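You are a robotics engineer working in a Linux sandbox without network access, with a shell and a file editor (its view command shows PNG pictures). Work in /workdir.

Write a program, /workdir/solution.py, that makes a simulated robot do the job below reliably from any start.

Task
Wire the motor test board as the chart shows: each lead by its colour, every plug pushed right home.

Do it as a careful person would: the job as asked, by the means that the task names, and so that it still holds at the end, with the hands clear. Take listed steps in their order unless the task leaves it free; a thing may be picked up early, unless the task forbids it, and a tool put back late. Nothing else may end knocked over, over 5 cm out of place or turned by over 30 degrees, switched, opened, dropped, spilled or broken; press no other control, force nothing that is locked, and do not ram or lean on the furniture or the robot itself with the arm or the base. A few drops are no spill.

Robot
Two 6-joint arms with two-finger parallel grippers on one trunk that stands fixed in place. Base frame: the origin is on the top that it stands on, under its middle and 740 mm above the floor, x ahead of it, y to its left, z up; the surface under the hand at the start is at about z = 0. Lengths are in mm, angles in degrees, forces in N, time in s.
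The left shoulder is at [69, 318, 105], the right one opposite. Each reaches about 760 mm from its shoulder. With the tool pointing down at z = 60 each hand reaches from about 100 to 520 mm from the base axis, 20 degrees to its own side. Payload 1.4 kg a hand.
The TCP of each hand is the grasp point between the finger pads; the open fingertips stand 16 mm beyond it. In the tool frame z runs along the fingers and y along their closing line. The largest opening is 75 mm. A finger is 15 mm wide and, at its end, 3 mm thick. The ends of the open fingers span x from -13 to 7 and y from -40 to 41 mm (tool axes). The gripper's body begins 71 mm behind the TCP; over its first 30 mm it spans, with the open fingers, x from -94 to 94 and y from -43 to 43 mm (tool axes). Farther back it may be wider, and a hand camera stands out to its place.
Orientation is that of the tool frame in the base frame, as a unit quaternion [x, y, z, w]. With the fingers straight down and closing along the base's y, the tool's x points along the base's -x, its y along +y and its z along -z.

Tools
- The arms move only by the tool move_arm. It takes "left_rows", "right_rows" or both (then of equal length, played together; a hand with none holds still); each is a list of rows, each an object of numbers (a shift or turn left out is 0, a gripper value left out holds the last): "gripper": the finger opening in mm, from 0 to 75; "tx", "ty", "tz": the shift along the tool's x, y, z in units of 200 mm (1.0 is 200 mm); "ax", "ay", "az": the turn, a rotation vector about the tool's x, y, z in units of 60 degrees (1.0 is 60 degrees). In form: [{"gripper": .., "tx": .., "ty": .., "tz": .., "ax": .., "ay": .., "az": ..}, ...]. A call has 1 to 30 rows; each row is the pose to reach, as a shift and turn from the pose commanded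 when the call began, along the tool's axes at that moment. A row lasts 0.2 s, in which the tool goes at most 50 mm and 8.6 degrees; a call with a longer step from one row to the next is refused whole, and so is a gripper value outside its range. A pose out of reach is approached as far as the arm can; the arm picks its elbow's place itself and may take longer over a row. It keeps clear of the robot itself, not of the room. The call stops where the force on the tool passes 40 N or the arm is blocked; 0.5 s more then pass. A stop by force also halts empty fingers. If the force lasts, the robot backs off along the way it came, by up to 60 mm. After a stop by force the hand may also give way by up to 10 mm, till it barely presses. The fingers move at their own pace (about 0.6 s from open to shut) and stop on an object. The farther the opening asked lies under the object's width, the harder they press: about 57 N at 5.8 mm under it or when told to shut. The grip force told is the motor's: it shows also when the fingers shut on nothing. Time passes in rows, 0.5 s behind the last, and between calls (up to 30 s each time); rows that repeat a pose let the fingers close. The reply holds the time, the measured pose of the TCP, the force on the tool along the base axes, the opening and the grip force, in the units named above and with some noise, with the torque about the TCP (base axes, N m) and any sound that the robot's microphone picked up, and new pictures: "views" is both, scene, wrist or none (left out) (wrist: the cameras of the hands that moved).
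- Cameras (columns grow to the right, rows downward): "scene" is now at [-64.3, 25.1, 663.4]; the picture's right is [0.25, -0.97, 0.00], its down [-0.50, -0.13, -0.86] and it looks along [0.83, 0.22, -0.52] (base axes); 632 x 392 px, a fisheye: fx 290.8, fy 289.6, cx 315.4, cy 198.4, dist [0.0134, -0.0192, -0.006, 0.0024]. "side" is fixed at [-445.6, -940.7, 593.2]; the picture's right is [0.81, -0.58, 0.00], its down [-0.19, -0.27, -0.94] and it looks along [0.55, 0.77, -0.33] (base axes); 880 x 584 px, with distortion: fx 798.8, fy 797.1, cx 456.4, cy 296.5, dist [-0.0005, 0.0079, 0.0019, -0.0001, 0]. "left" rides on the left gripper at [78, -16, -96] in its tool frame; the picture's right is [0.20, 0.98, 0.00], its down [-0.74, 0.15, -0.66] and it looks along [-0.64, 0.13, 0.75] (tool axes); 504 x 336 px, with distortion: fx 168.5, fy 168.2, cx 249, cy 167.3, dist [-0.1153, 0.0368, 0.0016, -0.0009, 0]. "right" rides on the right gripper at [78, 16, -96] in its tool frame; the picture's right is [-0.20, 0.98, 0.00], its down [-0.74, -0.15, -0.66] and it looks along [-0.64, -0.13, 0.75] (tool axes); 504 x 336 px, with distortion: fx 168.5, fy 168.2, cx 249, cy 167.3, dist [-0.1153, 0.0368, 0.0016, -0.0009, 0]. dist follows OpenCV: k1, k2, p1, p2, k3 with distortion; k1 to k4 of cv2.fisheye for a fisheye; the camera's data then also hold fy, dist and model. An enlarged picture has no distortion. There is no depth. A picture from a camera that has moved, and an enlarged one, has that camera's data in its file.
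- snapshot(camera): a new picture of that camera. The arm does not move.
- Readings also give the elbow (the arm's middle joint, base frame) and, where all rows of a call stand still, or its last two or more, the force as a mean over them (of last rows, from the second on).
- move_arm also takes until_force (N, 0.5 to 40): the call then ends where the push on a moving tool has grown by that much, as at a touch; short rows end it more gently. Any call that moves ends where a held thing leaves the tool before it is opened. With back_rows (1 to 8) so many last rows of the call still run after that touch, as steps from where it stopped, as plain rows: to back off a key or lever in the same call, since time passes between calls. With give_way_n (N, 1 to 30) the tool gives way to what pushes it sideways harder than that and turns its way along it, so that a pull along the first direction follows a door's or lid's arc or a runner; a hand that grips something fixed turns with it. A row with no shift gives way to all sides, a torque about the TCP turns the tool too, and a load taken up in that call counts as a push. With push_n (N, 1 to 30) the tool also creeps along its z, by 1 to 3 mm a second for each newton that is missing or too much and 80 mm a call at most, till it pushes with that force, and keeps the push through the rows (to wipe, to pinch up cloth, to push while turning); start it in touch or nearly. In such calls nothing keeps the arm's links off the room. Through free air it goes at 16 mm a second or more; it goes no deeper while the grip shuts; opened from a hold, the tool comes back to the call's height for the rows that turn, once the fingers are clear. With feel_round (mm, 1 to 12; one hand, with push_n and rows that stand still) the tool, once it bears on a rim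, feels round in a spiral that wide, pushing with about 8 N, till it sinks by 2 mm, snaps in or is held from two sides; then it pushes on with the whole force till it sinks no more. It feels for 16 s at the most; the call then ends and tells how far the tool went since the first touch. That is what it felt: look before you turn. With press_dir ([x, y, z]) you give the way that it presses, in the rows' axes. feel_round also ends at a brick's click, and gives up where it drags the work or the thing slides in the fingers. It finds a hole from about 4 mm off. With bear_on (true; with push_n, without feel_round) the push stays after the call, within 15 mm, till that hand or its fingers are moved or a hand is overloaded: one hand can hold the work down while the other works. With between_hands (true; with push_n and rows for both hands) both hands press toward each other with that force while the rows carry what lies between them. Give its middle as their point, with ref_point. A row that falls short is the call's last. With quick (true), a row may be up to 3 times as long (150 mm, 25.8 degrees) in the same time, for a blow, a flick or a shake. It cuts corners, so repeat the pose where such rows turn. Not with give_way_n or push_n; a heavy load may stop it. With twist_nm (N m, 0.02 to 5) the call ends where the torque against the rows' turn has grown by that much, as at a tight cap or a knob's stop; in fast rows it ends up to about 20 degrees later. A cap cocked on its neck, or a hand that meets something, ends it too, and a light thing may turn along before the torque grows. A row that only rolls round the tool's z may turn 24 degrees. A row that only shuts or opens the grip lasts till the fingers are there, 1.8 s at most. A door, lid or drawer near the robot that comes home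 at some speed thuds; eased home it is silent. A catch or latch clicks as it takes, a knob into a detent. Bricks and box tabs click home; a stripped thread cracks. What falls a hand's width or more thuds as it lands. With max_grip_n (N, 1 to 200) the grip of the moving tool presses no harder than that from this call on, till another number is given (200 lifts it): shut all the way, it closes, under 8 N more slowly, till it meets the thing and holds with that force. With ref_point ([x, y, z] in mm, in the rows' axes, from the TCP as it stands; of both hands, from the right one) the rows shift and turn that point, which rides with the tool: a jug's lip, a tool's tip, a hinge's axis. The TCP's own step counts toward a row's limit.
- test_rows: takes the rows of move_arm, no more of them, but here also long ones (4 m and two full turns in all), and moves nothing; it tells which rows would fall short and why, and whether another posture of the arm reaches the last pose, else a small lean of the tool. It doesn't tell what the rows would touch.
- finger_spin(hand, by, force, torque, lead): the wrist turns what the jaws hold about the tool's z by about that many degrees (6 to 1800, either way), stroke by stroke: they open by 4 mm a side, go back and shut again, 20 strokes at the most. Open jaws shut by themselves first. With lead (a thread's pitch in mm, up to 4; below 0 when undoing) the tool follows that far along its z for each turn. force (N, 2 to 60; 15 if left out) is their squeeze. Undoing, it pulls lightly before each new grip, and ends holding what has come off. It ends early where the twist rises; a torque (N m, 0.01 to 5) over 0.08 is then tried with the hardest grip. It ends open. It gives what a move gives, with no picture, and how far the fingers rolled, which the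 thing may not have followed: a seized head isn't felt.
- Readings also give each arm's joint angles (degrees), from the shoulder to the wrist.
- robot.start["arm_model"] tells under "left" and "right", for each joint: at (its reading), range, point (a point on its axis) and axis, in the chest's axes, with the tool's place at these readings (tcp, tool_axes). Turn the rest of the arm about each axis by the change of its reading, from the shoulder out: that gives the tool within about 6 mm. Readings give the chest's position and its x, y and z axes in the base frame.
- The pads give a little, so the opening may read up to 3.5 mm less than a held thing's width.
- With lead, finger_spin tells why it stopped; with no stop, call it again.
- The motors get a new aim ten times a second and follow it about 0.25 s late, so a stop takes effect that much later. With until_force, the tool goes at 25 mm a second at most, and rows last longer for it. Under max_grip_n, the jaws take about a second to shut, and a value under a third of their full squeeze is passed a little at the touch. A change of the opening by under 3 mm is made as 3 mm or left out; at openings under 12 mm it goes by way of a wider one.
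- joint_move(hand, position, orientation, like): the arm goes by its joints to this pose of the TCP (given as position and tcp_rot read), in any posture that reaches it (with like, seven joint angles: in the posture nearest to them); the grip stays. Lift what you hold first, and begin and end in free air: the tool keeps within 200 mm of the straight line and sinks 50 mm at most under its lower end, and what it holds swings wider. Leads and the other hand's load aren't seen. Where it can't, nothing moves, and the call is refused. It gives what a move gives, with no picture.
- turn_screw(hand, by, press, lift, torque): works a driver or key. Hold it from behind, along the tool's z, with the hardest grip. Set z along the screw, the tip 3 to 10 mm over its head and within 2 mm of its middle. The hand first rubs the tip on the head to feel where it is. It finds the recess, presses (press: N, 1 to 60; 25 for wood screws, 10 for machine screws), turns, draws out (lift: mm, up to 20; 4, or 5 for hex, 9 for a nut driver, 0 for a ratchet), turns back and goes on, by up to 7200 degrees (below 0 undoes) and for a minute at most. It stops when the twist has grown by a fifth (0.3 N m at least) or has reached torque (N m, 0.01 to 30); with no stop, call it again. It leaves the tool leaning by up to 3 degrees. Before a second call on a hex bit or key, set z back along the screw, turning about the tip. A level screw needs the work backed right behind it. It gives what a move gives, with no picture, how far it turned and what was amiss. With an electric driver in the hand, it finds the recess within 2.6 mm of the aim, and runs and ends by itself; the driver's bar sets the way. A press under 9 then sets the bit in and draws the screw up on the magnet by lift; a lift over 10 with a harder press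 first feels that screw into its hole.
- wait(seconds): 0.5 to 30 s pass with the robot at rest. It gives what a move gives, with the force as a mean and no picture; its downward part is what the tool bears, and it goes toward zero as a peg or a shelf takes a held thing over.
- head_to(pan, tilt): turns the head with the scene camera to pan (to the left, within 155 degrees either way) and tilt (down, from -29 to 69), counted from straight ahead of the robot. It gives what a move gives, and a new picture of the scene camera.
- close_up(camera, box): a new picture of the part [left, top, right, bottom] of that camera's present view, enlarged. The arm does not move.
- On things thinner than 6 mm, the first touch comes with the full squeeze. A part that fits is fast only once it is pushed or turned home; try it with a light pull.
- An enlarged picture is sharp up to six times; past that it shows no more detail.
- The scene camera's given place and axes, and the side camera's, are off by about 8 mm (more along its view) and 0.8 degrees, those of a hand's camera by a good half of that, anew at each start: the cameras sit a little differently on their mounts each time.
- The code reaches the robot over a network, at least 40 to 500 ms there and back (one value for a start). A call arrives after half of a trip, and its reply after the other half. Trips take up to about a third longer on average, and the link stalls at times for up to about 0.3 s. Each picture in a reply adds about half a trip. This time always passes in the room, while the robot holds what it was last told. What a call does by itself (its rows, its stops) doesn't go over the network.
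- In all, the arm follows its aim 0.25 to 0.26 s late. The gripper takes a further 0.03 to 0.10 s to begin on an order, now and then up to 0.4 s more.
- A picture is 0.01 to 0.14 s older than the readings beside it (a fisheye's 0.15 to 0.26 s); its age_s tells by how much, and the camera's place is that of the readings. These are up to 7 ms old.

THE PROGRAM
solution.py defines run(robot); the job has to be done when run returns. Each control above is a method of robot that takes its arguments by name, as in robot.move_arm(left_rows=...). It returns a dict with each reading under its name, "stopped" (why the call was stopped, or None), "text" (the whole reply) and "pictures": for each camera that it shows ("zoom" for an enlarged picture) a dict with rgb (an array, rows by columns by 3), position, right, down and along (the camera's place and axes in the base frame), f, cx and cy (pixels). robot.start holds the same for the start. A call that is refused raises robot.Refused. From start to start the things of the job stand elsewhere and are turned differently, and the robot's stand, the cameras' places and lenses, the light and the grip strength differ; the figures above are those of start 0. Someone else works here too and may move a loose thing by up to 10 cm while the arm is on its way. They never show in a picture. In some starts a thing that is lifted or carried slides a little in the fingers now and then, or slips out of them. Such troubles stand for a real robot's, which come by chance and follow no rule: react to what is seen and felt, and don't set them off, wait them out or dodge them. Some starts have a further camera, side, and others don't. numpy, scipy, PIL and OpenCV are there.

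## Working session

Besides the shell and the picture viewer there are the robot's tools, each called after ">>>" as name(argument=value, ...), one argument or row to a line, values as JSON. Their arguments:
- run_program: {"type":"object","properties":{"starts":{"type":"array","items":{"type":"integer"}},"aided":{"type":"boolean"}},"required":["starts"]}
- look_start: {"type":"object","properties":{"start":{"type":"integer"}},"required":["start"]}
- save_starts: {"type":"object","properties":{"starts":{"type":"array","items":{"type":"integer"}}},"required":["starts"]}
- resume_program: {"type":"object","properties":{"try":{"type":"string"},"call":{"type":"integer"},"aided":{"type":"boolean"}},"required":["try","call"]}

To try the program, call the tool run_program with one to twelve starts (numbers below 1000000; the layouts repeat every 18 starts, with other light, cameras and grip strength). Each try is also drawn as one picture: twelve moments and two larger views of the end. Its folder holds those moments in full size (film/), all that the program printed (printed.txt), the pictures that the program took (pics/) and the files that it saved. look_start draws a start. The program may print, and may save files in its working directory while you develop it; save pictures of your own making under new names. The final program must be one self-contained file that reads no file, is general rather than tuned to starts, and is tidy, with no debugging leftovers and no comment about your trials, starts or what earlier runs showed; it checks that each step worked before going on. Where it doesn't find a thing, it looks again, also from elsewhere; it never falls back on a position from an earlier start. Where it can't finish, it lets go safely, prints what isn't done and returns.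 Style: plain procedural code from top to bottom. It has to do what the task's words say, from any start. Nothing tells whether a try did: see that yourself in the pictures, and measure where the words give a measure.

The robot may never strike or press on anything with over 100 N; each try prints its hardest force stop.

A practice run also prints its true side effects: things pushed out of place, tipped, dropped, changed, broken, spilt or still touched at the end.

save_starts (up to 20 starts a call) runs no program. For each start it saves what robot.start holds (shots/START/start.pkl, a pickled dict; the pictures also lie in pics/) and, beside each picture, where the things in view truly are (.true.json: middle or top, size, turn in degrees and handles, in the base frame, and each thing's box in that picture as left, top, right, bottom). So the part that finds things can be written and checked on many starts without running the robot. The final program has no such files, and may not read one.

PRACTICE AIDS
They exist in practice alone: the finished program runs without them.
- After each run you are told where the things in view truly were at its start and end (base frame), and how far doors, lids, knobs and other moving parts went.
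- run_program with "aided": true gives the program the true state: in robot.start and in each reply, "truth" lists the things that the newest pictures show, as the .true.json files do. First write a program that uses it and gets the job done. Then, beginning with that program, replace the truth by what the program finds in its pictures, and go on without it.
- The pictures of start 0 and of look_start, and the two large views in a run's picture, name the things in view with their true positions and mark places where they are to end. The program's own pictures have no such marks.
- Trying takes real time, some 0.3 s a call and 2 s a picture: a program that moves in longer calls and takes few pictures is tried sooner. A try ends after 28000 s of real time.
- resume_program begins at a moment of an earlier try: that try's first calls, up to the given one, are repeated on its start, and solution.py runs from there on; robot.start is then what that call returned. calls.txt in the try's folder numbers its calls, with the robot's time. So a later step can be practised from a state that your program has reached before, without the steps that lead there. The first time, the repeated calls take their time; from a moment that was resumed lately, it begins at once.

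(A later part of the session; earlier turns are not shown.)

```bash
cd /workdir && cat src/p4_see.py
```

```text
# ---------------------------------------------------------------- chart and room

def hue_saturation_value(rgb):
    return np.moveaxis(cv2.cvtColor(np.float32(rgb) + 1, cv2.COLOR_RGB2HSV), -1, 0)


def four_corners(points):
    """Corners of a four-sided patch of pixels, clockwise from its top left."""
    hull = cv2.convexHull(np.float32(points))
    corners = cv2.approxPolyN(hull, 4).reshape(4, 2)
    return corners[np.argsort(heading((corners - corners.mean(0)).T))]


def colour_name(rgb, paper):
    hue, saturation, value = hue_saturation_value([[rgb / paper * 200]]).ravel()
    if saturation > 0.45 and value > 65:
        return min(HUES, key=lambda name: abs(wrap(hue - HUES[name])))
    return "black" if value < 90 else "white" if value > 206 else None


def read_chart(job, view):
    """The two sockets of each colour and the foot of the sheet, or None if the picture does not tell."""
    hue, saturation, value = hue_saturation_value(cv2.GaussianBlur(view["rgb"], (0, 0), 0.7))
    green = (np.abs(hue - 115) < 35) & (saturation > 0.12) & (saturation < 0.4) & (value > 50)
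    green = ndimage.binary_opening(green, np.ones((3, 3)))
    labels, count = ndimage.label(ndimage.binary_dilation(green, iterations=6))
    near, far, right, left, _ = BLOCKS[0]
    drawn = np.float32([[far, left], [far, right], [near, right], [near, left]])
    for label in range(1, count + 1):
        pixels = np.argwhere(green & (labels == label))[:, ::-1]
        if len(pixels) < 1200 or length(to_board(job["board"], on_level(view, pixels.mean(0), TOP))) < 120:
            continue
        plan = cv2.getPerspectiveTransform(drawn, four_corners(pixels))

        def colour_at(spots):
            return np.median(sample(view["rgb"], cv2.perspectiveTransform(spots[None], plan)[0]), 0)

        paper = colour_at(np.array([[x, y] for x in (-30, 10, 50) for y in (-160, 135, 160)], float))
        wiring = {}
        for name, spot in SOCKETS.items():
            wiring.setdefault(colour_name(colour_at(spot + 2.5 * circle(12)), paper), []).append(name)
        if None not in wiring and all(len(ends) == 2 for ends in wiring.values()):
            return wiring, on_level(view, cv2.perspectiveTransform(SHEET[None, 2:], plan)[0], 0)
    return None


def find_chart(job):
    """Read the wiring off the chart and note the chart as something to keep clear of."""
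    for y, radius in ((-140, 270), (-140, 200), (0, 400), (200, 300), (-400, 300)):
        reading = read_chart(job, look_from_head(job, from_board(job["board"], [260, y, 140]), radius))
        if reading:
            job["wiring"], foot = reading
            x, y, _ = to_board(job["board"], foot).T
            job["chart"] = [(x.mean(), x.mean() + 200, y.min(), y.max(), 340)]
            return
    raise Trouble("the chart cannot be read")


def table_edge(view, azimuth, nearest):
    """The clearest long step from dark table to light wall in about that direction: (normal, distance)."""
    light = np.log(cv2.GaussianBlur(view["rgb"][..., 2], (0, 0), 1) + 8)
    distances, best = np.arange(nearest, nearest + 700, 4.0), (-np.inf, None, None)
    for normal in direction(azimuth + np.arange(-8, 8.1, 0.5)):
        points = distances[:, None, None] * normal + np.arange(-1000, 1000, 10)[:, None] * np.cross(UP, normal)
        step = sample(light, to_pixel(view, points + 14 * normal)) - sample(light, to_pixel(view, points - 8 * normal))
        votes = ((ramp(step, 0.15, 0.5) - ramp(step, -0.15, -0.5)) * in_picture(view, points, 5)).sum(1)
        if votes.max() > best[0]:
            best = (votes.max(), normal, distances[votes.argmax()])
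    return best[1:]


def note_heaps(job, view):
    """Enter wide, strongly coloured things such as cloths in the map of heights (5 mm cells)."""
    grid = level_grid((-100, -1000), (900, 1000), 5, 0)
    hue, saturation, _ = hue_saturation_value(sample(view["rgb"], to_pixel(view, grid)))
    heap = ndimage.binary_opening((saturation > 0.58) & in_picture(view, grid), iterations=3)
    heap = ndimage.binary_fill_holes(ndimage.binary_closing(heap, iterations=3))
    job["heaps"] = np.maximum(job["heaps"], np.minimum(7 * ndimage.distance_transform_edt(heap), 130))


def ground(job, points):
    """Height of the table, the board or a block under each point."""
    x, y, _ = np.moveaxis(to_board(job["board"], at_height(points, 0))[..., None], -2, 0)
    x0, x1, y0, y1, top = np.array([PLATE, *BLOCKS, *MOTORS]).T
    return (top * ((x > x0) & (x < x1) & (y > y0) & (y < y1))).max(-1)


def room_around(job, points):
    """How far each point is from the table and everything known to stand on or around it."""
    plugs = [(x - 7, x + 7, y - 7, y + 7, TOP + 45) for x, y in map(SOCKETS.get, job["seated"])]
    x0, x1, y0, y1, top = np.array([PLATE, *BLOCKS, *MOTORS, *job["chart"], *plugs]).T
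    x, y, z = np.moveaxis(to_board(job["board"], points)[..., None], -2, 0)
    gaps = [np.max([x0 - x, x - x1, y0 - y, y - y1, z - top], 0).min(-1)]
    cells = np.moveaxis((points[..., :2] + [100, 1000]) / 5, -1, 0)
    gaps.append(points[..., 2] - ndimage.map_coordinates(job["heaps"], cells, order=1))
    gaps += [distance - points @ normal for normal, distance in job["walls"]]
    gaps += [np.maximum(length(points[..., :2] - base[:2]) - 60, points[..., 2] - 170) for base in ARM_BASE.values()]
    gaps.append(length(points[..., :2]) - 60)
    return np.min(gaps, 0)


def gripper_points(gap):
    """Points on the fingers, the housing and the camera, in the tool's frame."""
    fingers = [(x, side * min(gap / 2 + 3 + 30 * part, 47), 16 - 88 * part)
               for part in (0, 0.07, 0.14, 0.2, 0.35, 0.5, 0.65, 0.8, 1) for side in (-1, 1)
               for x in np.linspace(7, -4 - 86 * part, 6)]
    housing = itertools.product((-88, -44, 0), (-42, 0, 42), (-75, -130, -200))
    camera = itertools.product((74, 102), (-30, -15, 0, 15, 30), (-96, -124))
    bracket = itertools.product((20, 40, 58), (-15, 0, 15), (-92,))
    return np.array([*fingers, *housing, *camera, *bracket], float)


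def clear(job, hand, pose, gap, margin):
    """Whether the gripper keeps a margin at a pose; toward the fingertips the margin shrinks to nothing."""
    outline = gripper_points(gap)
    points = pose[0] + outline @ pose[1].T
    upper_arm = np.linspace(*chain(hand, joints_of(hand, pose))[1][1:3], 8)
    room = np.minimum(room_around(job, points), length(points[:, None] - upper_arm).min(1) - 42)
    return (room > margin * ramp(outline[:, 2], 16, -72) - 1.5).all()


def survey(job):
    """Find what the arms have to keep clear of: the chart, the walls and any heaps on the table."""
    find_chart(job)
    x, y, _ = job["board"]
    job["heaps"] = np.zeros_like(job["heaps"])
    note_heaps(job, look_from_head(job, np.array([x + 80, y - 420, 0]), 380))
    view = look_from_head(job, np.array([x + 130, y + 400, 0]), 380)
    note_heaps(job, view)
    job["walls"] = [table_edge(view, 90, y + 400), table_edge(view, 0, x + 300)]


# ---------------------------------------------------------------- travelling

def raised(job, hand, pose, height, reach):
    """Motor angles above a pose, no farther out than reach; the tool leans outward if it has to."""
    outward = at_height(pose[0] - ARM_BASE[hand], 0)
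    radius, lean = min(length(outward), reach), 0
    for _ in range(60):
        place = at_height(ARM_BASE[hand] + radius * unit(outward), max(height, pose[0][2]))
        joints = motor_angles(job, hand, (place, turn(lean * np.cross(unit(outward), UP)) @ pose[1]))
        if joints[3] > JOINT_MAX[3] - 1:
            lean += 3
        elif joints[2] < JOINT_MIN[2]:
            radius -= 10
        else:
            break
    return np.clip(joints, JOINT_MIN, JOINT_MAX)


def travel_height(job, start, end):
    """A short way is taken directly; a long one above the board, or above the arches of the leads on it."""
    if length((end - start)[:2]) < 70:
        return 0
    way = np.linspace(start, end, 20)[:, :2]
    return 190 if any(length(way - socket_place(job["board"], name)[:2]).min() < 150 for name in job["seated"]) else 130


def travel(job, hand, pose, height=None, hanging=0, **options):
    """Go to a pose through free air: up, round whatever is in the way of the hand or its load, and down."""
    start, routes = true_pose(job, hand), []
    height = height or max(travel_height(job, start[0], pose[0]), start[0][2], pose[0][2])
    for first, last in ((700, 700), (700, 380), (380, 700), (380, 380), (300, 300), (230, 230)):
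        stops = [raised(job, hand, end, height, reach)
                 for end, reach in ((start, 700), (start, first), (pose, last), (pose, 700))]
        across = [true_pose(job, hand, stops[0])]
        for here, there in zip(stops, stops[1:]):
            count = int(np.ceil(np.abs((there - here) / JOINT_STEP).max()))
            across += [true_pose(job, hand, joints) for joints in np.linspace(here, there, count + 1)[1:]]
        route = line(start, across[0], 40) + across[1:] + line(across[-1], pose, 40)
        faults = sum(not clear(job, hand, each, opening(job, hand), 25) for each in route)
        if hanging:
            faults += 0.1 * (room_around(job, np.array([each[0] for each in across]) - hanging * UP) < 70).sum()
        routes.append((faults, route))
        if not faults:
            break
    move(job, hand, min(routes, key=lambda route: route[0])[1], step=49, **options)


def park(job, hand, outward=50, radius=215):
    azimuth = -MIRROR[hand] * outward
    pose = (at_height(ARM_BASE[hand] + radius * direction(azimuth), 160), tool_rotation(azimuth, 10))
    if length(true_pose(job, hand)[0] - pose[0]) > 40:
        travel(job, hand, pose)


# ---------------------------------------------------------------- finding plugs

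def tint(view, colour, near):
    """How much each pixel looks like the body of a plug of that colour, and like a pin (both 0 to 1)."""
    rgb = cv2.GaussianBlur(view["rgb"], (0, 0), 0.6)
    hue, saturation, value = hue_saturation_value(rgb)
    cell = max(1.0, 2 * view["lens"][0, 0] / length(near - view["place"]))
    coarse = cv2.resize(np.uint8(np.minimum(rgb, 255)), None, fx=1 / cell, fy=1 / cell, interpolation=cv2.INTER_AREA)
    contrast = value / (cv2.resize(cv2.medianBlur(coarse.max(2), 25), value.shape[::-1]) + 1.0)
    if colour in HUES:
        width, least = {"red": (16, 0.4), "yellow": (17, 0.5), "green": (35, 0.3), "blue": (25, 0.38)}[colour]
        body = (ramp(np.abs(wrap(hue - HUES[colour])), width, width - 7)
                * ramp(saturation, least, least + 0.17) * ramp(value, 12, 30))
    elif colour == "white":
        body = ramp(contrast, 1.1, 1.5) * ramp(saturation, 0.24, 0.14)
    else:
        body = ramp(contrast, 0.95, 0.7) * ramp(saturation, 0.28, 0.16)
    glint = ramp(contrast, 1.15, 1.8) * ramp(saturation, 0.28, 0.16)
    glint = cv2.dilate(np.float32(glint), np.ones((int(cell) | 1,) * 2, np.uint8))
    return np.dstack([np.float32(body), cv2.GaussianBlur(glint, (0, 0), cell / 3)])


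def outline_score(view, image, middles, ways, edge):
    """How well a tint fills the outlines of plugs, probed edge mm to either side, and glints at their pins."""
    rays = unit(middles - view["place"])
    sides = unit(np.cross(ways, rays))
    forward = np.cross(rays, sides)
    bulge = forward * np.abs((ways * rays).sum(-1, keepdims=True))
    # A probe is (along the plug, to its side, round its end, straight on).
    inner = [(-7, 0, 0, 0), (0, 0, 0, 0), (7, 0, 0, 0), (-24, 0, 0, 0)]
    outer = [(0, -11, 0, 0), (0, 11, 0, 0), (PIN_END, 0, 0, 6), (PIN_END, 0, 0, 3)]
    for side in (-1, 1):
        for along in (-21.5, -19, -9, -5, -1, 3, 7, 11):
            radius = np.interp(along, PLUG_ALONG, PLUG_RADIUS)
            inner.append((along, side * max(radius - edge, 0), 0, 0))
            outer.append((along, side * (radius + edge), 0, 0))
        for along, out, end in ((SHOULDER, 3.6, 1), (SHOULDER, 4.6, 1), (-12.5, 4.8, -1)):
            rim = end * np.sqrt(BODY_RADIUS ** 2 - out ** 2)
            inner.append((along, side * (out - edge / 2), rim, -end * edge))
            outer.append((along, side * (out + edge / 2), rim, end * edge))
    pin = [(19, 0, 0, 0), (21, 0, 0, 0), (20, -8, 0, 0), (20, 8, 0, 0), (PIN_END, 0, 0, 6)]
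    points = middles[:, None] + np.array(inner + outer + pin) @ np.stack([ways, sides, bulge, forward], 1)
    body, glint = np.moveaxis(sample(image, to_pixel(view, points)), -1, 0)
    filled = (body * in_picture(view, points))[:, :len(inner)].mean(1) - body[:, len(inner):-len(pin)].mean(1)
    return filled * (0.6 + 0.5 * (glint[:, -5:-3].mean(1) - glint[:, -3:].mean(1)))


def in_sight(job, view, points):
    """Whether no arm, seated plug or chart stands between a camera and each point."""
    things = [(socket_place(job["board"], name) + z * UP, 9) for name in job["seated"] for z in (5, 15, 25, 35)]
    for hand in HANDS:
        pose = true_pose(job, hand)
        if length(pose[0] - view["place"]) < 160:
            continue
        joints = np.vstack([at_height(ARM_BASE[hand], 0), chain(hand, read_joints(job, hand))[1][1:5], pose[0]])
        for ends, radii in zip(zip(joints, joints[1:]), ((70, 55), (46, 50), (50, 35), (35, 35), (55, 25))):
            things += zip(np.linspace(*ends, 10), np.linspace(*radii, 10))
    middles, radii = map(np.array, zip(*things))
    misses = length(np.cross(unit(points - view["place"])[:, None], middles - view["place"]))
    eye, spots = to_board(job["board"], view["place"]), to_board(job["board"], points)
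    front, _, right, left, _ = job["chart"][0]
    crossing = eye[1] + (spots[:, 1] - eye[1]) * (front - eye[0]) / np.maximum(spots[:, 0] - eye[0], 1)
    return (misses > radii).all(1) & ~((spots[:, 0] > front + 15) & (crossing > right + 15) & (crossing < left - 15))


def best_of(score, start, spread, rounds=9, count=200):
    """Parameters near start with the highest score, by narrowing random search."""
    random = np.random.default_rng(0)
    best, spread = np.array(start, float), np.array(spread, float)
    for _ in range(rounds):
        trials = best + spread * random.normal(size=(count, len(best))) * (random.random((count, len(best))) < 0.6)
        trials[0] = best
        scores = score(trials)
        best, spread = trials[scores.argmax()], spread * 0.72
    return best, scores.max()


def lying_plugs(job, parameters):
    """Plugs from rows of (x, y, azimuth, elevation, lift above what they would rest on)."""
    ways = direction(parameters[:, 2], parameters[:, 3])
    along = np.array([-22.5, -17, -11, -5, 1, 7, 13.5, 18, 22.5])
    under = ground(job, parameters[:, None, :2] + along[:, None] * ways[:, None, :2])
    rest = (under + np.interp(along, PLUG_ALONG, PLUG_RADIUS) - along * ways[:, 2:]).max(1)
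    return np.c_[parameters[:, :2], rest + np.abs(parameters[:, 4])], ways


def fit_lying_plug(job, looks, start, spread, edges):
    """Refine a lying plug in (view, tint) pairs; a low, level pose wins where the pictures leave a choice."""
    for edge in edges:
        def score(parameters):
            middles, ways = lying_plugs(job, parameters)
            fits = np.mean([outline_score(view, image, middles, ways, edge) for view, image in looks], 0)
            return fits - 0.012 * (middles[:, 2] - BODY_RADIUS - ground(job, middles)) - 0.002 * abs(parameters[:, 3])

        start, quality = best_of(score, start, spread)
        spread = np.array(spread) / 2.5
    middles, ways = lying_plugs(job, start[None])
    return (middles[0], ways[0]), quality


def find_plugs(job, view, colour, near, radius):
    """The loose plugs of a colour that a picture shows around a place, the clearest first."""
    image = tint(view, colour, near)
    grid = level_grid(near - radius, near + radius, 2, 0)
    grid[..., 2] = ground(job, grid) + BODY_RADIUS
    plan = sample(image, to_pixel(view, grid))[..., 0] * in_picture(view, grid)
    blob = cv2.GaussianBlur(plan, (0, 0), 2) - 0.7 * cv2.GaussianBlur(plan, (0, 0), 8)
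    peaks = (blob == ndimage.maximum_filter(blob, 5)) & (blob > 0.33)
    peaks[peaks] = (room_around(job, grid[peaks] + 40 * UP) > 0) & in_sight(job, view, grid[peaks])
    fine = np.clip(1.4 * length(near - view["place"]) / view["lens"][0, 0], 0.8, 1.8)
    found = []
    for spot in grid[peaks][np.argsort(-blob[peaks])[:40]]:
        trials = np.array([[*(spot + shift * direction(azimuth))[:2], azimuth, 0, 0]
                           for azimuth in range(0, 360, 10) for shift in (-7, -2, 3)])
        scores = outline_score(view, image, at_height(trials, spot[2]), direction(trials[:, 2]), 2.5)
        if scores.max() > 0.25:
            start = trials[scores.argmax()]
            fits = [fit_lying_plug(job, [(view, image)], start + [0, 0, flip, 0, 0], [4, 4, 10, 10, 0], (2.2, fine))
                    for flip in (0, 180)]
            found.append(max(fits, key=lambda fit: fit[1]))
    plugs = []
    for plug, quality in sorted(found, key=lambda fit: -fit[1]):
        if quality > 0.35 and all(length(plug[0] - other[0]) > 14 for other, _ in plugs):
            plugs.append((plug, quality))
    return plugs
```

```bash
cd /workdir && cat src/p5_job.py
```

```text
# ---------------------------------------------------------------- picking

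def grasp_pose(job, plug, tilt, roll=0, twist=0, along=GRIP_AT):
    """The tool's pose with its pads on a lying plug and its tips on what the plug lies on."""
    azimuth = heading(plug[1]) + 180 + twist
    rotation = turn(roll * direction(azimuth)) @ tool_rotation(azimuth, tilt)
    grip = plug[0] + along * plug[1]
    corners = grip + (list(itertools.product((-3, 5), (-4, 4), (16,))) - PAD) @ rotation.T
    floor = np.clip(ground(job, corners).max(), grip[2] - BODY_RADIUS, grip[2] - 3)
    return grip - rotation @ PAD + (floor - corners[:, 2].min()) * UP, rotation


def backed_off(pose, distance):
    return pose[0] + distance * unit(UP - pose[1][:, 2]), pose[1]


def can_stand(job, hand, pose, gap):
    """Whether the tool can come down to a pose."""
    above = backed_off(pose, 45)
    return (slack(job, hand, pose) > 3 and slack(job, hand, above) > 1
            and clear(job, hand, pose, gap, 10) and clear(job, hand, above, gap + 12, 10))


def grasp_choices(job, hand, plug):
    """(cost, pose, room between the fingers) of the grasps within reach.

    From a cost of 200 on, a grasp is only good for moving the plug.
    """
    for tilt, roll, twist, flip in itertools.product(range(-25, 46, 7), (0, 9, -9, 18, -18, 28, -28),
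                                                     (0, 15, -15, 30, -30, 45, -45), (0, 180)):
        for along in (GRIP_AT, 4, 12, -13):
            pose = grasp_pose(job, plug, tilt, roll, twist + flip, along)
            if along == GRIP_AT and slack(job, hand, pose) < 2:
                break
            angle = held_angle((None, plug[1] @ pose[1]))
            usable = 0 < angle < 100 and abs(twist) <= 30 and along == GRIP_AT
            cost = roll ** 2 / 6 + 1.5 * abs(twist) + (tilt + 25 if usable else 200 + abs(tilt) + abs(along))
            cost += 120 * sum(length(pose[0] - other[0]) < 8 and length(turn_between(pose[1], other[1])) < 20
                              for other in job["failed grasps"])
            for gap, risk in ((28, 0), (22, 20), (16, 100), (9, 250)):
                yield cost + risk, pose, gap


def plan_grasp(job, hand, plug, like=None):
    """The best of a hand's grasp choices that has room; rather one that is like a given pose."""
    def rank(choice):
        return choice[0] + (length(turn_between(like[1], choice[1][1])) if like else 0)

    for cost, pose, gap in sorted(grasp_choices(job, hand, plug), key=rank):
        if can_stand(job, hand, pose, gap):
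            return cost, pose, gap
    return np.inf, None, None


def holds_plug(job, hand):
    return 7.5 < opening(job, hand) < 12


def pick(job, hand, colour, plug):
    """Take a plug off the table; returns the plug in the tool's frame."""
    _, pose, gap = plan_grasp(job, hand, plug)
    for _ in range(4):
        if pose is None:
            raise Trouble("the plug is out of reach")
        planned = pose
        travel(job, hand, backed_off(pose, 45), grip=40)
        settle(job, hand)
        found = find_plugs(job, look_from_hand(job, hand, ball(plug[0], 55)), colour, plug[0], 55)
        found = [other for other, quality in found if quality > 0.45]
        if not found:
            job["mistaken"].append(plug[0])
            raise Trouble("the plug is not where it seemed to be")
        plug = min(found, key=lambda other: length(other[0] - plug[0]))
        _, pose, gap = plan_grasp(job, hand, plug, planned)
        if pose and length(pose[0] - planned[0]) < 15 and length(turn_between(pose[1], planned[1])) < 18:
            break
    else:
        raise Trouble("the plug does not show clearly")
    slide(job, hand, (pose[0] + 22 * UP, pose[1]), 15, grip=np.clip(gap - 2, 18, 24))
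    come_down(job, hand, PAD, tool_point(pose, PAD), 1.3, 4)
    set_grip(job, hand, 0)
    position, rotation = true_pose(job, hand)
    if not holds_plug(job, hand):
        job["failed grasps"].append(pose)
        raise Trouble("the fingers did not close on the plug alone")
    job["held"] = (plug[0] - position) @ rotation * [1, 0, 1], unit(plug[1] @ rotation * [1, 0, 1])
    slide(job, hand, backed_off(pose, 45), 15)
    return job["held"]


def let_go(job, hand):
    """Open the fingers a little and draw them off."""
    relax(job, hand)
    set_grip(job, hand, 26)
    slide(job, hand, backed_off(true_pose(job, hand), 55), 15)


# ---------------------------------------------------------------- standing a plug up

def held_angle(held):
    return np.degrees(np.arctan2(held[1][0], held[1][2]))


def hinge(held):
    """The point that a held plug turns about between the pads."""
    return held[0] + HEEL * held[1]


def swung(held, angle):
    way = turn([0, angle, 0]) @ UP
    return hinge(held) - HEEL * way, way


def look_at_held(job, hand, held):
    """An enlarged picture of the held plug's front end, as a view in the tool's frame."""
    pose = true_pose(job, hand)
    return in_frame(look_from_hand(job, hand, ball(tool_point(pose, held[0] + SHOULDER * held[1]), 20)), pose)


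def front_score(view, image, middles, ways):
    """How well the edges and the tint in an image fit the shoulders and pins of plugs."""
    rays = unit(middles + SHOULDER * ways - view["place"])
    sides = unit(np.cross(ways, rays))[:, None]
    forward = np.cross(rays[:, None], sides)
    away = (ways * rays).sum(-1)[:, None, None]
    squash = np.abs(away) + 0.02
    # A probe lies on a circle round the plug: (along the plug, radius, angle from straight ahead).
    probes = [(SHOULDER - 0.1, BODY_RADIUS - 0.1, angle) for angle in (12, 34, 46, 58)]
    probes += [(11, BODY_RADIUS, 90), (19.5, PIN_RADIUS, 90), (20.7, PIN_RADIUS, 90)]
    probes += [(PIN_END, 1.75, angle) for angle in (5, 18, 32, 45)]
    along, radius, angle = np.array([(a, r, side * b) for a, r, b in probes for side in (-1, 1)]).T[..., None]
    sine, cosine = np.sin(np.radians(angle)), np.cos(np.radians(angle))
    points = middles[:, None] + along * ways[:, None] + radius * (sine * sides + squash * cosine * forward)
    # A pin that points toward the camera hides the middle of the shoulder and shows its own foot.
    points[:, :2] += np.minimum(away, 0) * 8.2 * forward
    normals = 0.2 * unit(squash * sine * sides + cosine * forward)
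    steps = sample(image, to_pixel(view, points - normals)) - sample(image, to_pixel(view, points + normals))
    edges = length(steps[..., :3])
    inside, outside = (sample(image, to_pixel(view, (points + out * normals)[:, :10]))[..., 3] for out in (-3, 3))
    return (edges / (edges + 0.4)).mean(1) + (inside - outside) @ np.r_[0.05, 0.05, [0.015] * 8]


def fit_held(views, colour, held, slide_spread, angle_spread):
    """The held plug as the pictures show it, given what was expected and how surely; and how clear it is."""
    images = [np.dstack([cv2.GaussianBlur(np.log(view["rgb"] + 15), (0, 0), 1.2), tint(view, colour, held[0])[..., 0]])
              for view in views]

    def plugs(changes):
        along, across, aside, angle = changes.T[..., None]
        ways = direction(0, 90 - held_angle(held) - angle[:, 0])
        return hinge(held) + (along - HEEL) * ways + across * np.cross([0, 1, 0], ways) + aside * [0, 1, 0], ways

    def score(changes):
        fits = np.mean([front_score(view, image, *plugs(changes)) for view, image in zip(views, images)], 0)
        return fits - 0.015 * np.log1p((changes / [slide_spread, 1, 1, angle_spread]) ** 2).sum(1)

    angles = np.arange(-9, 112, 3) - held_angle(held)
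    grid = np.array(list(itertools.product(np.arange(-16, 16, 0.35), (0,), np.arange(-3, 4) * 0.55, angles)))
    fits = [best_of(score, start, [0.3, 0.5, 0.2, 1.2], 6, 120) for start in grid[score(grid).argsort()[-8:]]]
    best, clearness = max(fits, key=lambda fit: fit[1])
    middles, ways = plugs(best[None])
    return (middles[0], ways[0]), clearness


def swing_pose(held, wall, part):
    """The tool's pose when part (0 to 1) of the swing against a wall is done."""
    spot, normal = wall
    first_tilt = max(HELD_ANGLE, held_angle(held) - 55)
    rotation = tool_rotation(heading(normal), first_tilt + min(part, 1) * (HELD_ANGLE - first_tilt))
    lean = (held_angle(held) - first_tilt) * (1 - part)
    heel = spot + PIN_RADIUS * normal + SWING_ARM * direction(heading(normal), 90 - lean)
    return heel - rotation @ hinge(held), rotation


def swing(job, hand, held, wall):
    """Hold the plug lightly and draw its pin against a wall until the plug stands upright."""
    def out(pose):
        return (tool_point(pose, hinge(held)) - wall[0]) @ wall[1] - PIN_RADIUS

    position, rotation = swing_pose(held, wall, 0)
    start = (position + 4 * wall[1], rotation)
    travel(job, hand, (start[0] + 18 * UP, rotation))
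    come_down(job, hand, PAD, tool_point(start, PAD), 1.8, 0)
    set_grip(job, hand, 0, LIGHT_GRIP)
    parts = np.linspace(1, 0, 21)
    outs = [out(swing_pose(held, wall, part)) for part in parts]
    for _ in range(12):
        left = out(true_pose(job, hand))
        if left < 2.5:
            break
        position, rotation = pose = swing_pose(held, wall, min(np.interp(left, outs, parts) + 0.15, 1))
        press_on(job, hand, (position + (max(left - 7, -2) - out(pose)) * wall[1], rotation))
    set_grip(job, hand, 0)
    slide(job, hand, (true_pose(job, hand)[0] + 6 * wall[1] + 24 * UP, rotation), 12)


def firmly_held(job, hand, held):
    x, _, z = hinge(held)
    return holds_plug(job, hand) and -14 < x < 2 and -1 < z < 14.5 and 2 < held_angle(held) < 106


def find_wall(job, hand, held, sockets):
    """A spot on a block's side, near the sockets, where a hand can swing its plug: (spot, normal)."""
    walls = []
    for x0, x1, y0, y1, _ in BLOCKS:
        walls += [((x, y), azimuth) for x, azimuth in ((x0, 180), (x1, 0)) for y in np.arange(y0 + 14, y1 - 13, 12)]
        walls += [((x, y), azimuth) for y, azimuth in ((y0, -90), (y1, 90)) for x in np.arange(x0 + 14, x1 - 13, 10)]
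    middle = np.mean([SOCKETS[name] for name in sockets], 0)
    for place, azimuth in sorted(walls, key=lambda wall: length(wall[0] - middle)):
        wall = (from_board(job["board"], at_height(place, TOP - 9)), direction(azimuth + job["board"][2]))
        if ground(job, wall[0] + 28 * wall[1]) < TOP and all(
                can_stand(job, hand, swing_pose(held, wall, part), 24) for part in (0, 0.5, 1)):
            return wall
    return None


def stand_up(job, hand, held, colour):
    """Bring the held plug in line with the fingers; returns it and the view that shows it so."""
    sockets, expected, spread = job["wiring"][colour], held, 5
    wall = find_wall(job, hand, held, sockets)
    rotation = swing_pose(held, wall, 0)[1]
    travel(job, hand, (at_height(wall[0], TOP + 16) - rotation @ pin_end(held), rotation))
    for _ in range(5):
        view = look_at_held(job, hand, expected)
        held, clearness = fit_held([view], colour, expected, 3, spread)
        job["held"] = held
        if clearness < 0.3 or not firmly_held(job, hand, held):
            raise Trouble("the plug has slipped in the fingers")
        if held_angle(held) < HELD_ANGLE + 12 and way_in(job, hand, held, empty_sockets(job, colour)[0]) is not None:
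            return held, view
        wall = find_wall(job, hand, held, sockets)
        if wall is None:
            raise Trouble("there is no room to stand the plug up")
        swing(job, hand, held, wall)
        expected, spread = swung(held, HELD_ANGLE + 3), 8
    raise Trouble("the plug does not swing")


# ---------------------------------------------------------------- plugging in

def pin_end(plug):
    return plug[0] + PIN_END * plug[1]


def upright_pose(held, azimuth, place):
    """The tool's pose that holds the plug upright with the end of its pin at a place."""
    rotation = tool_rotation(azimuth, held_angle(held))
    return place - rotation @ pin_end(held), rotation


def way_in(job, hand, held, name):
    """An azimuth at which a hand can push its plug into a socket, or None."""
    socket = socket_place(job["board"], name)
    outward = np.clip(heading(socket - ARM_BASE[hand]), -60, 60)
    for azimuth in outward + np.array([0, 20, -20, 40, -40, 60, -60, 80, -80]):
        if can_stand(job, hand, upright_pose(held, azimuth, socket - 9 * UP), 26):
            return azimuth
    return None


def takers(job, name):
    """The hands that can push a plug into a socket."""
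    usual = swung((PAD - GRIP_AT * direction(0), direction(0)), HELD_ANGLE)
    return [hand for hand in HANDS if way_in(job, hand, usual, name) is not None]


def sunk(job, hand, held):
    """How far the pin's end is below the sockets' tops."""
    return TOP - tool_point(true_pose(job, hand), pin_end(held))[2]


def touch_and_look(job, hand, held, colour, view, socket, azimuth, side):
    """Rest the pin beside a socket; returns the held plug and the socket's place as they show there."""
    beside = socket + 2 * direction(azimuth) + 10.5 * side * direction(azimuth + 90)
    travel(job, hand, upright_pose(held, azimuth, beside + 12 * UP))
    come_down(job, hand, pin_end(held), beside, 2, 7)
    close = look_at_held(job, hand, held)
    held, _ = fit_held([close, view], colour, held, 2, 3)
    pose = true_pose(job, hand)
    ray = unit(pin_end(held) - close["place"])
    depth_error = sunk(job, hand, held) / (pose[1] @ ray)[2]
    if abs(depth_error) > 10 or not firmly_held(job, hand, held):
        raise Trouble("the plug has slipped in the fingers")
    seen, clearness = socket_near(out_of_frame(close, pose), socket)
    return (held[0] + depth_error * ray, held[1]), seen if clearness > 0.3 else socket


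def push_home(job, hand, held, azimuth, place):
    """Push down on a pin that rests at a place, and once more after it snaps in; returns whether it is home."""
    job["sounds"].clear()
    home = motor_angles(job, hand, upright_pose(held, azimuth, place - 9 * UP))
    with contextlib.suppress(Trouble):
        for force in (8, 17, 22, 26, 29):
            snapped = bool(job["sounds"])
            drive(job, hand, [pushing(hand, home, pin_end(held), -force * UP)], step=10)
            if snapped and force > 20 or sunk(job, hand, held) < 3:
                break
    drive(job, hand, [pushing(hand, home, pin_end(held), -3 * UP)], step=15)
    relax(job, hand)
    return job["sounds"][-1:] == ["snap"] and sunk(job, hand, held) > 6


def plug_in(job, hand, held, colour, view, name):
    """Set the pin on a socket, and around it if it does not drop in there, and push the plug home."""
    azimuth = way_in(job, hand, held, name)
    around = level_grid((-4, -4), (4.1, 4.1), 0.5, 0).reshape(-1, 3)
    for side in (1, -1, 1):
        plug, socket = touch_and_look(job, hand, held, colour, view, socket_place(job["board"], name), azimuth,
                                      side * (np.sign(azimuth) or 1))
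        chances = np.exp(-length(around) ** 2 / 5)
        for _ in range(4):
            aim = socket + around[((length(around[:, None] - around) < 1.6) @ chances).argmax()]
            slide(job, hand, upright_pose(plug, azimuth, aim + 7 * UP), 12)
            come_down(job, hand, pin_end(plug), aim, 0.7, 8)
            landed = at_height(tool_point(true_pose(job, hand), pin_end(plug)), TOP)
            if sunk(job, hand, plug) > 0.5 and push_home(job, hand, plug, azimuth, landed):
                return
            chances *= ramp(length(socket + around - landed), 0.5, 2) + 0.1
    raise Trouble(f"the plug does not go into socket {name}")


# ---------------------------------------------------------------- laying plugs down

def flat_room(job, plug, step=1):
    """How much empty ground, level within a step, lies all round a plug, up to 50 mm."""
    radii = np.arange(5, 55, 5)
    points = plug[0] + radii[:, None, None] * at_height(circle(16), 0)
    level = np.abs(ground(job, points) + BODY_RADIUS - plug[0][2]) < step
    return 5 * np.cumprod((level & (room_around(job, points + 30 * UP) > 14)).all(1)).sum()


def lying_at(job, place, azimuth):
    return at_height(place, ground(job, place) + BODY_RADIUS), direction(azimuth)


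def handiness(job, hand, plug):
    """A quick guess at the cost of a hand's grasp on a plug that comes to lie about like this."""
    for tilt in (-25, -15, -5, 5):
        poses = [backed_off(grasp_pose(job, plug, tilt, 0, twist), 45) for twist in (-12, 12)]
        if all(slack(job, hand, pose) > 4 for pose in poses) and clear(job, hand, grasp_pose(job, plug, tilt), 22, 25):
            return tilt + 25
    return 200


def spots_near(job, name):
    """Ways for a plug to lie while the other end of its lead is in a socket."""
    socket = socket_place(job["board"], name)
    spots = [lying_at(job, socket + distance * direction(azimuth), azimuth)
             for distance in (165, 150, 180, 135, 195) for azimuth in range(0, 360, 8)]
    return [spot for spot in spots if spot[0][2] < TOP and flat_room(job, spot) >= 20]


def hanging_pose(job, hand, place, height):
    """A pose of the tool at that height from which the lead's other plug hangs over a place."""
    outward = at_height(place - ARM_BASE[hand], 0)
    place = at_height(ARM_BASE[hand], 0) + max(length(outward) - HANG_OUT, NEAREST) * unit(outward)
    return true_pose(job, hand, raised(job, hand, (place, tool_rotation(heading(outward), 30)), height, 700))


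def trail(job, hand, socket, next_hands):
    """The direction from a socket in which a lead's loose plug is easy to take, wherever it comes to rest."""
    def cost(azimuth):
        spots = [lying_at(job, socket + distance * direction(azimuth), azimuth) for distance in (135, 155, 180, 215)]
        cramped = length((spots[-1][0] - ARM_BASE[hand])[:2]) < NEAREST + 15
        awkward = min(sum(handiness(job, each, spot) for spot in spots[:3]) for each in next_hands or HANDS)
        roomy = sum((spot[0][2] < TOP) * np.sqrt(flat_room(job, spot, 13)) for spot in spots)
        return 300 * cramped + awkward - 20 * roomy

    return direction(min(range(0, 360, 6), key=cost))


def lay_other_plug(job, hand, colour, sockets):
    """Lift the whole lead, set its hanging plug down and trail it toward the first socket."""
    socket = socket_place(job["board"], sockets[0])
    way = trail(job, hand, socket, takers(job, sockets[1]))
    job["last seen"][colour] = [socket + 150 * way]
    travel(job, hand, hanging_pose(job, hand, socket + 225 * way, CARRY_HEIGHT), CARRY_HEIGHT, HANG_DOWN)
    if not holds_plug(job, hand):
        raise Trouble("the plug has slipped out of the fingers")
    move(job, hand, [hanging_pose(job, hand, socket + distance * way, HANG_DOWN - down)
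                     for distance, down in ((225, -50), (225, 0), (190, 35), (140, 60), (90, 70))], step=22)


def put_down(job, hand, held, colour, taker):
    """Lay the held plug down where the taker can get a good grasp on it."""
    tethers = [name for name in job["wiring"][colour] if name in job["seated"]]
    places = [(x, y, 0) for x in range(-100, 101, 50) for y in (-250, 250, -320, 320)] + [(-190, 0, 0)]
    spots = spots_near(job, tethers[0]) if tethers else [
        lying_at(job, place, azimuth) for place in from_board(job["board"], places) for azimuth in range(0, 360, 30)]
    forward, here = np.sign(held[1][0]), true_pose(job, hand)[0]
    tilt = np.clip(held_angle(held) - 90 * forward, -25, 35)
    for spot in sorted(spots, key=lambda spot: (handiness(job, taker, spot) - 2 * flat_room(job, spot)
                                                + 0.05 * length(spot[0] - here))):
        for lean in (0, 12, -12, 24):
            position, rotation = grasp_pose(job, spot, tilt + lean, 0, 90 - 90 * forward)
            lowest = tool_point((position, rotation), pin_end(held))[2]
            pose = (position + max(3, spot[0][2] - lowest) * UP, rotation)
            if can_stand(job, hand, pose, 26):
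                travel(job, hand, pose)
                let_go(job, hand)
                job["last seen"][colour] = [spot[0]]
                return
    raise Trouble("there is nowhere to put the plug down")
```

```bash
cd /workdir && cat src/p9_run.py; cat dbg.py; cat m3.py; cat build.sh; cat sm.py; cat off.py
```

```text
# ---------------------------------------------------------------- the job

def locate(job, colour):
    """The loose plugs of a colour; the head looks where they last were, then all over, round the arms."""
    x, y, _ = job["board"]
    wide = [(450, y + 440), (220, y + 450), (480, y - 420), (x, y), (200, y - 420)]
    places = [(place, 150) for place in job["last seen"].get(colour, [])] + [(place, 330) for place in wide]
    for outward, radius in ((50, 215), (-35, 380), (10, 400)):
        for place, size in places:
            place = at_height(place, 0)
            hand = "left" if place[1] > 0 else "right"
            for each in sorted(HANDS, key=lambda each: each == hand):
                park(job, each, *((outward, radius) if each == hand else ()))
            found = find_plugs(job, look_from_head(job, place, size), colour, place, size + 30)
            for (middle, _), quality in found[:3] if size > 150 else []:
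                found = find_plugs(job, look_from_head(job, middle, 150), colour, middle, 180)
                if any(quality > 0.5 for _, quality in found):
                    break
            plugs = [plug for plug, quality in found if quality > 0.5
                     and all(length(plug[0] - other) > 12 for other in job["mistaken"])]
            if plugs:
                job["last seen"][colour] = [plugs[0][0]]
                return plugs[:2]
    job["mistaken"].clear()
    raise Trouble(f"no loose {colour} plug is in sight")


def next_plug(job, colour, sockets):
    """Put a plug into the first of its lead's empty sockets, or else move it to where that can be done."""
    hands = takers(job, sockets[0])
    if not hands:
        raise Trouble(f"socket {sockets[0]} is out of reach")
    cost, hand, plug = min(((plan_grasp(job, hand, plug)[0] + 200 * (hand not in hands), hand, plug)
                            for plug in locate(job, colour) for hand in HANDS), key=lambda choice: choice[0])
    park(job, HANDS[hand == "left"])
    job["busy"] = hand
    held = pick(job, hand, colour, plug)
    if not (hand in hands and firmly_held(job, hand, held) and find_wall(job, hand, held, job["wiring"][colour])):
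        put_down(job, hand, held, colour, hand if hand in hands else hands[0])
        return
    if len(sockets) == 2:
        lay_other_plug(job, hand, colour, sockets)
    held, view = stand_up(job, hand, held, colour)
    plug_in(job, hand, held, colour, view, sockets[0])
    job["seated"][sockets[0]] = colour
    let_go(job, hand)


def free_hand(job, colour):
    """After a mishap, put down whatever the busy hand holds and draw it off."""
    hand = job["busy"]
    try:
        if holds_plug(job, hand):
            set_grip(job, hand, 0)
            put_down(job, hand, job["held"], colour, hand)
        else:
            let_go(job, hand)
    except Trouble:
        drive(job, hand, [read_joints(job, hand)], grip=26)


def empty_sockets(job, colour):
    """The sockets that a lead has yet to go into, the outer one first."""
    return sorted(set(job["wiring"][colour]) - set(job["seated"]), key=lambda name: -length(SOCKETS[name]))


def wire(job, colour):
    for _ in range(7):
        if not empty_sockets(job, colour):
            return
        try:
            next_plug(job, colour, empty_sockets(job, colour))
        except Trouble as trouble:
            print(f"{colour} lead: {trouble}")
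            free_hand(job, colour)


def new_job(robot):
    job = {"robot": robot, "reply": robot.start, "sounds": [], "seated": {}, "last seen": {},
           "mistaken": [], "failed grasps": [], "busy": "left", "held": None,
           "chart": [], "walls": [], "heaps": np.zeros((200, 400)),
           "eye": np.array(robot.start["pictures"]["scene"]["position"], float),
           "offset": {hand: np.zeros(6) for hand in HANDS}, "shift": {hand: np.zeros(3) for hand in HANDS},
           "mount": {camera: np.zeros(6) for camera in ("scene",) + HANDS},
           "balance": {camera: np.ones(3) for camera in ("scene",) + HANDS}}
    job["command"] = {hand: read_joints(job, hand) for hand in HANDS}
    job["whole"] = robot.start["pictures"]
    job["camera"] = {hand: in_frame(as_view(job["whole"][hand]), read_pose(job, hand)) for hand in HANDS}
    return job


def prepare(job):
    find_board(job)
    for hand in HANDS:
        park(job, hand)
        anchor(job, hand)
    survey(job)
    calibrate(job)
    survey(job)


def lead_order(job):
    """Far sockets before near ones, and inner before outer."""
    first = {colour: SOCKETS[names[0]] for colour, names in job["wiring"].items()}
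    return sorted(first, key=lambda colour: (-first[colour][0], abs(first[colour][1])))


# ======== development only
import pickle,time,traceback,glob,os
np.set_printoptions(precision=1,suppress=True,linewidth=200)
D={'n':0,'rec':[],'t0':time.time(),'log':[],'truth':[]}
_call=call
def call(job,control,**kw):
    t=time.time();D['n']+=1
    r=_call(job,control,**kw)
    if r.get('truth') and r.get('pictures'): D['truth']=r['truth']
    odd=[l for l in r['text'].split('\n') if l and not l.startswith(('left','right','chest','head','clock','Picture','picture','truth'))]
    D['log'].append((D['n'],control,round(time.time()-t,1),r.get('clock'),odd))
    odd=[o[:170] for o in odd if not o.startswith('stops so far')]
    if odd and control not in('close_up','head_to','snapshot'): log('   >>',odd,[f.name for f in traceback.extract_stack()[-7:-1] if f.name not in('g','drive','move')] if odd!=['heard: snap'] else '')
    return r
def state(job): return pickle.loads(pickle.dumps({k:v for k,v in job.items() if k not in('robot','whole','heaps','reply','camera')}|{'reply':{k:v for k,v in job['reply'].items() if k!='pictures'}}))
def rec(kind,job,view=None,**kw):
    if view is not None: view=dict(view,rgb=np.uint8(np.clip(view['rgb']+.5,0,255)))
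    D['rec'].append(dict(kind=kind,n=D['n'],view=view,truth=D['truth'],job=state(job),**kw))
def true_plugs(colour,near=None):
    T=[t for t in D['truth'] if t['name']==colour+' plug']
    if near is not None: T.sort(key=lambda t:length(np.array(t['centre'])-near))
    return T
def say(job,*a): print(f"[{D['n']} t{job['reply']['clock']:.0f} r{time.time()-D['t0']:.0f}]",*a)
def save(job,name):
    pickle.dump(({k:v for k,v in job.items() if k!='robot'},D['n']),open(name+'.pkl','wb'))
def restore(robot):
    for f in sorted(glob.glob('/workdir/runs/*/job*.pkl'))[::-1]:
        job,n=pickle.load(open(f,'rb'))
        if all(np.allclose(job['reply'][h+k],robot.start[h+k],atol=a) for h in HANDS for k,a in(('_position',.35),('_joint angles',.11))) and abs(job['reply']['clock']-robot.start['clock'])<1.5:
            job['robot']=robot;D['n']=n;print('restored',f);return job
def run(robot):
    job=new_job(robot) if robot.start['clock']<0.5 else restore(robot)
    try: main(job)
    except Exception: print(traceback.format_exc()[-900:])
    finally:
        pickle.dump((D['rec'],{k:job[k] for k in('heaps','camera')}),open('rec.pkl','wb'));pickle.dump(D['log'],open('log.pkl','wb'))
def hook(name,after=None,before=None):
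    f=globals()[name]
    def g(*a,**k):
        if before: before(*a,**k)
        r=f(*a,**k)
        if after: after(r,*a,**k)
        return r
    globals()[name]=g
def B(job,p): return to_board(job['board'],p).round().astype(int)
def f1(x): return round(float(x),1)
_print=print
def log(*a): _print(f"[{D['n']} t{D['job']['reply']['clock']:.0f} r{time.time()-D['t0']:.0f}]",*a,file=D['f'],flush=True)
class Enough(BaseException): pass
def print(*a):
    log('!!',*a);D['troubles']=D.get('troubles',0)+1
    if 'Traceback' in str(a) or 'File' in str(a): _print(*a)
def tr(job): return [(B(job,t['centre']).tolist(),t.get('tilt')) for t in true_plugs(D['c'])]
def begin(job,c,s):
    D.update(c=c);call(job,'wait',seconds=.5);save(job,f"job{D['n']}");log('==',c,s)
    if D.get('troubles',0)>=TROUBLES or time.time()-D['t0']>SECONDS: raise Enough
hook('solve_calibration',lambda r,job,s,t:log('cal',round(r,2),job['board'],list(t),[len(v) for v in s.values()]))
hook('next_plug',before=begin)
hook('find_plugs',lambda r,job,v,c,near,rad:(rec('hand' if rad<100 else 'head',job,v,near=near,radius=rad,colour=c),log('  see',rad,[(B(job,p[0]).tolist(),round(heading(p[1])),round(float(q),2)) for p,q in r[:3]])))
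hook('pick',lambda r,job,h,c,p:log(' picked',h,hinge(r),round(held_angle(r)),opening(job,h)))
hook('put_down',lambda r,job,*a:log(' put down',B(job,job['last seen'][D['c']][0])))
hook('lay_other_plug',lambda r,job,*a:log(' laid',B(job,job['last seen'][D['c']][0])))
hook('look_at_held',lambda r,job,h,held:rec('held',job,r,hand=h,colour=D['c'],held=held))
hook('fit_held',lambda r,v,c,held,*a:log('  held',hinge(r[0]),f1(held_angle(r[0])),'exp',f1(held_angle(held)),round(float(r[1]),2),opening(D['job'],D['job']['busy']),tr(D['job'])))
def step(r,job,h,p):
    held,w=D['sw'];q=tool_point(true_pose(job,h),hinge(held))-w[0];D['steps'].append(f"{q@w[1]-PIN_RADIUS:.0f},{q[2]:.0f},{(job['command'][h]-read_joints(job,h))[3]:.1f},{opening(job,h)}")
hook('press_on',step)
hook('swing',lambda r,job,h,held,w:log('  swung at',B(job,w[0]),round(heading(w[1])),*D['steps']),lambda job,h,held,w:D.update(sw=(held,w),steps=[]))
hook('socket_near',lambda r,v,g:D.update(sq=r[1]))
hook('touch_and_look',lambda r,job,h,held,c,v,s,az,side:log('  touch az',round(az),'hinge',hinge(r[0]),'socket off',(r[1]-s)[:2],round(D['sq'],2)))
hook('come_down',lambda r,job,h,p,t,tol,b:tol<1 and log('  down',tool_point(true_pose(job,h),p)-t))
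hook('pushing',lambda r,h,j,p,f:D['steps'].append(f"{TOP-tool_point(true_pose(D['job'],h),p)[2]:.1f}/{D['job']['reply'][h+'_ft_force'][2]:.0f}"))
hook('anchor',before=lambda job,h:log('  anchor',h,job['command'][h]-read_joints(job,h)))
hook('plan_grasp',lambda r,job,h,p,like=None:like and r[1] and log('  plan',h,round(r[0]),r[2],read_joints(job,h).round()))
hook('push_home',lambda r,job,h,held,az,s:log('  push',r,tool_point(true_pose(job,h),pin_end(held))-s,job['sounds'],*D['steps']),lambda *a:D.update(steps=[]))
def main(job):
    D['job']=job;D['f']=open('log.txt','w')
    try:
        if 'wiring' not in job: prepare(job)
        for c in ORDER or lead_order(job): wire(job,c)
    except Enough: pass
    for h in HANDS: park(job,h)
    rec('end',job,look_from_head(job,from_board(job['board'],[20,0,40]),230))
    _print(len(job['seated']),'seated',D.get('troubles',0),'troubles',round(time.time()-D['t0']),'s')
ORDER=None;TROUBLES=4;SECONDS=1200
#!/bin/sh
cd /workdir
if [ -n "$1" ]; then cat src/p*.py dbg.py "$@" > solution.py; else cat src/p*.py > solution.py; fi
python3 -m py_compile solution.py && (python3 -m pyflakes solution.py 2>/dev/null | grep -v redefin | head; true)
# compact summary of runs: python3 sm.py 026
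import sys,glob,re
for d in sorted(glob.glob('/workdir/runs/'+sys.argv[1]+'*')):
    out=[];cur=''
    for l in open(d+'/log.txt'):
        m=re.match(r'\[(\d+) t\d+ r\d+\] (.*)',l)
        if not m: continue
        n,t=m.groups();t=t.strip()
        if t.startswith('cal'): cur+=t[:9]
        elif t.startswith('=='): out.append(cur);cur=f"{n} {t.split()[1][:3]}>{t.split(chr(39))[1][:6]}:"
        elif t.startswith('picked'): cur+=' '+t.split()[1][0]+t.split()[-2]
        elif t.startswith('put'): cur+=' put'
        elif t.startswith('swung'): cur+=' sw'
        elif t.startswith('held'): a=re.search(r'\] (\S+) exp',t).group(1);cur+=f' {float(a):.0f}'
        elif t.startswith('touch'): cur=cur[:cur.rfind(' ')]+' T'
        elif t.startswith('down'): cur+='d'
        elif t.startswith('push'): cur+=f" OK{-float(re.search(r'(\S+?) *\]',t).group(1)):.1f}" if 'True' in t else 'p'
        elif t.startswith('!!'): cur+=f' !!{n} '+t.split(':',1)[-1].replace('the ','')[:70]
        elif t.startswith('>>') and "['heard: snap']" not in t: cur+=f' >>{n} '+re.sub(r'; the commanded.*?one|\(the readings.*?\)','',t[3:])[:150]
        elif t.startswith('anchor') and int(n)>10: cur+=' anchor'
    print('##',d.split('/')[-1]);print(' | '.join(out+[cur]))
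import glob,pickle,time,os,sys
exec(''.join(open(f).read() for f in sorted(glob.glob('src/p*.py'))))
from util import load
from mont import mont
np.set_printoptions(precision=1,suppress=True,linewidth=200)
def draw_plug(im,view,plug,col=(255,0,255)):
    m,w=plug;side=unit(np.cross(w,m-view['place']))
    P=np.vstack([m+PLUG_ALONG[:,None]*w+PLUG_RADIUS[:,None]*side,(m+PLUG_ALONG[:,None]*w-PLUG_RADIUS[:,None]*side)[::-1]])
    cv2.polylines(im,[np.int32(np.clip(to_pixel(view,P),-9999,9999)*16)],True,col,1,16,4)
def bgr(view): return np.uint8(np.clip(view['rgb'],0,255))[:,:,::-1].copy()
def recs(run):
    for d in sorted(glob.glob(f'runs/{run}*')):
        if not os.path.exists(d+'/rec.pkl'): continue
        R,x=pickle.load(open(d+'/rec.pkl','rb'))
        for r in R:
            r['job'].update(x);r['dir']=d[5:]
            if r['view']: r['view']['rgb']=np.float32(r['view']['rgb'])
            yield r
def tplugs(r,c): return [np.array(t['centre']) for t in r['truth'] if t['name']==c+' plug']
```

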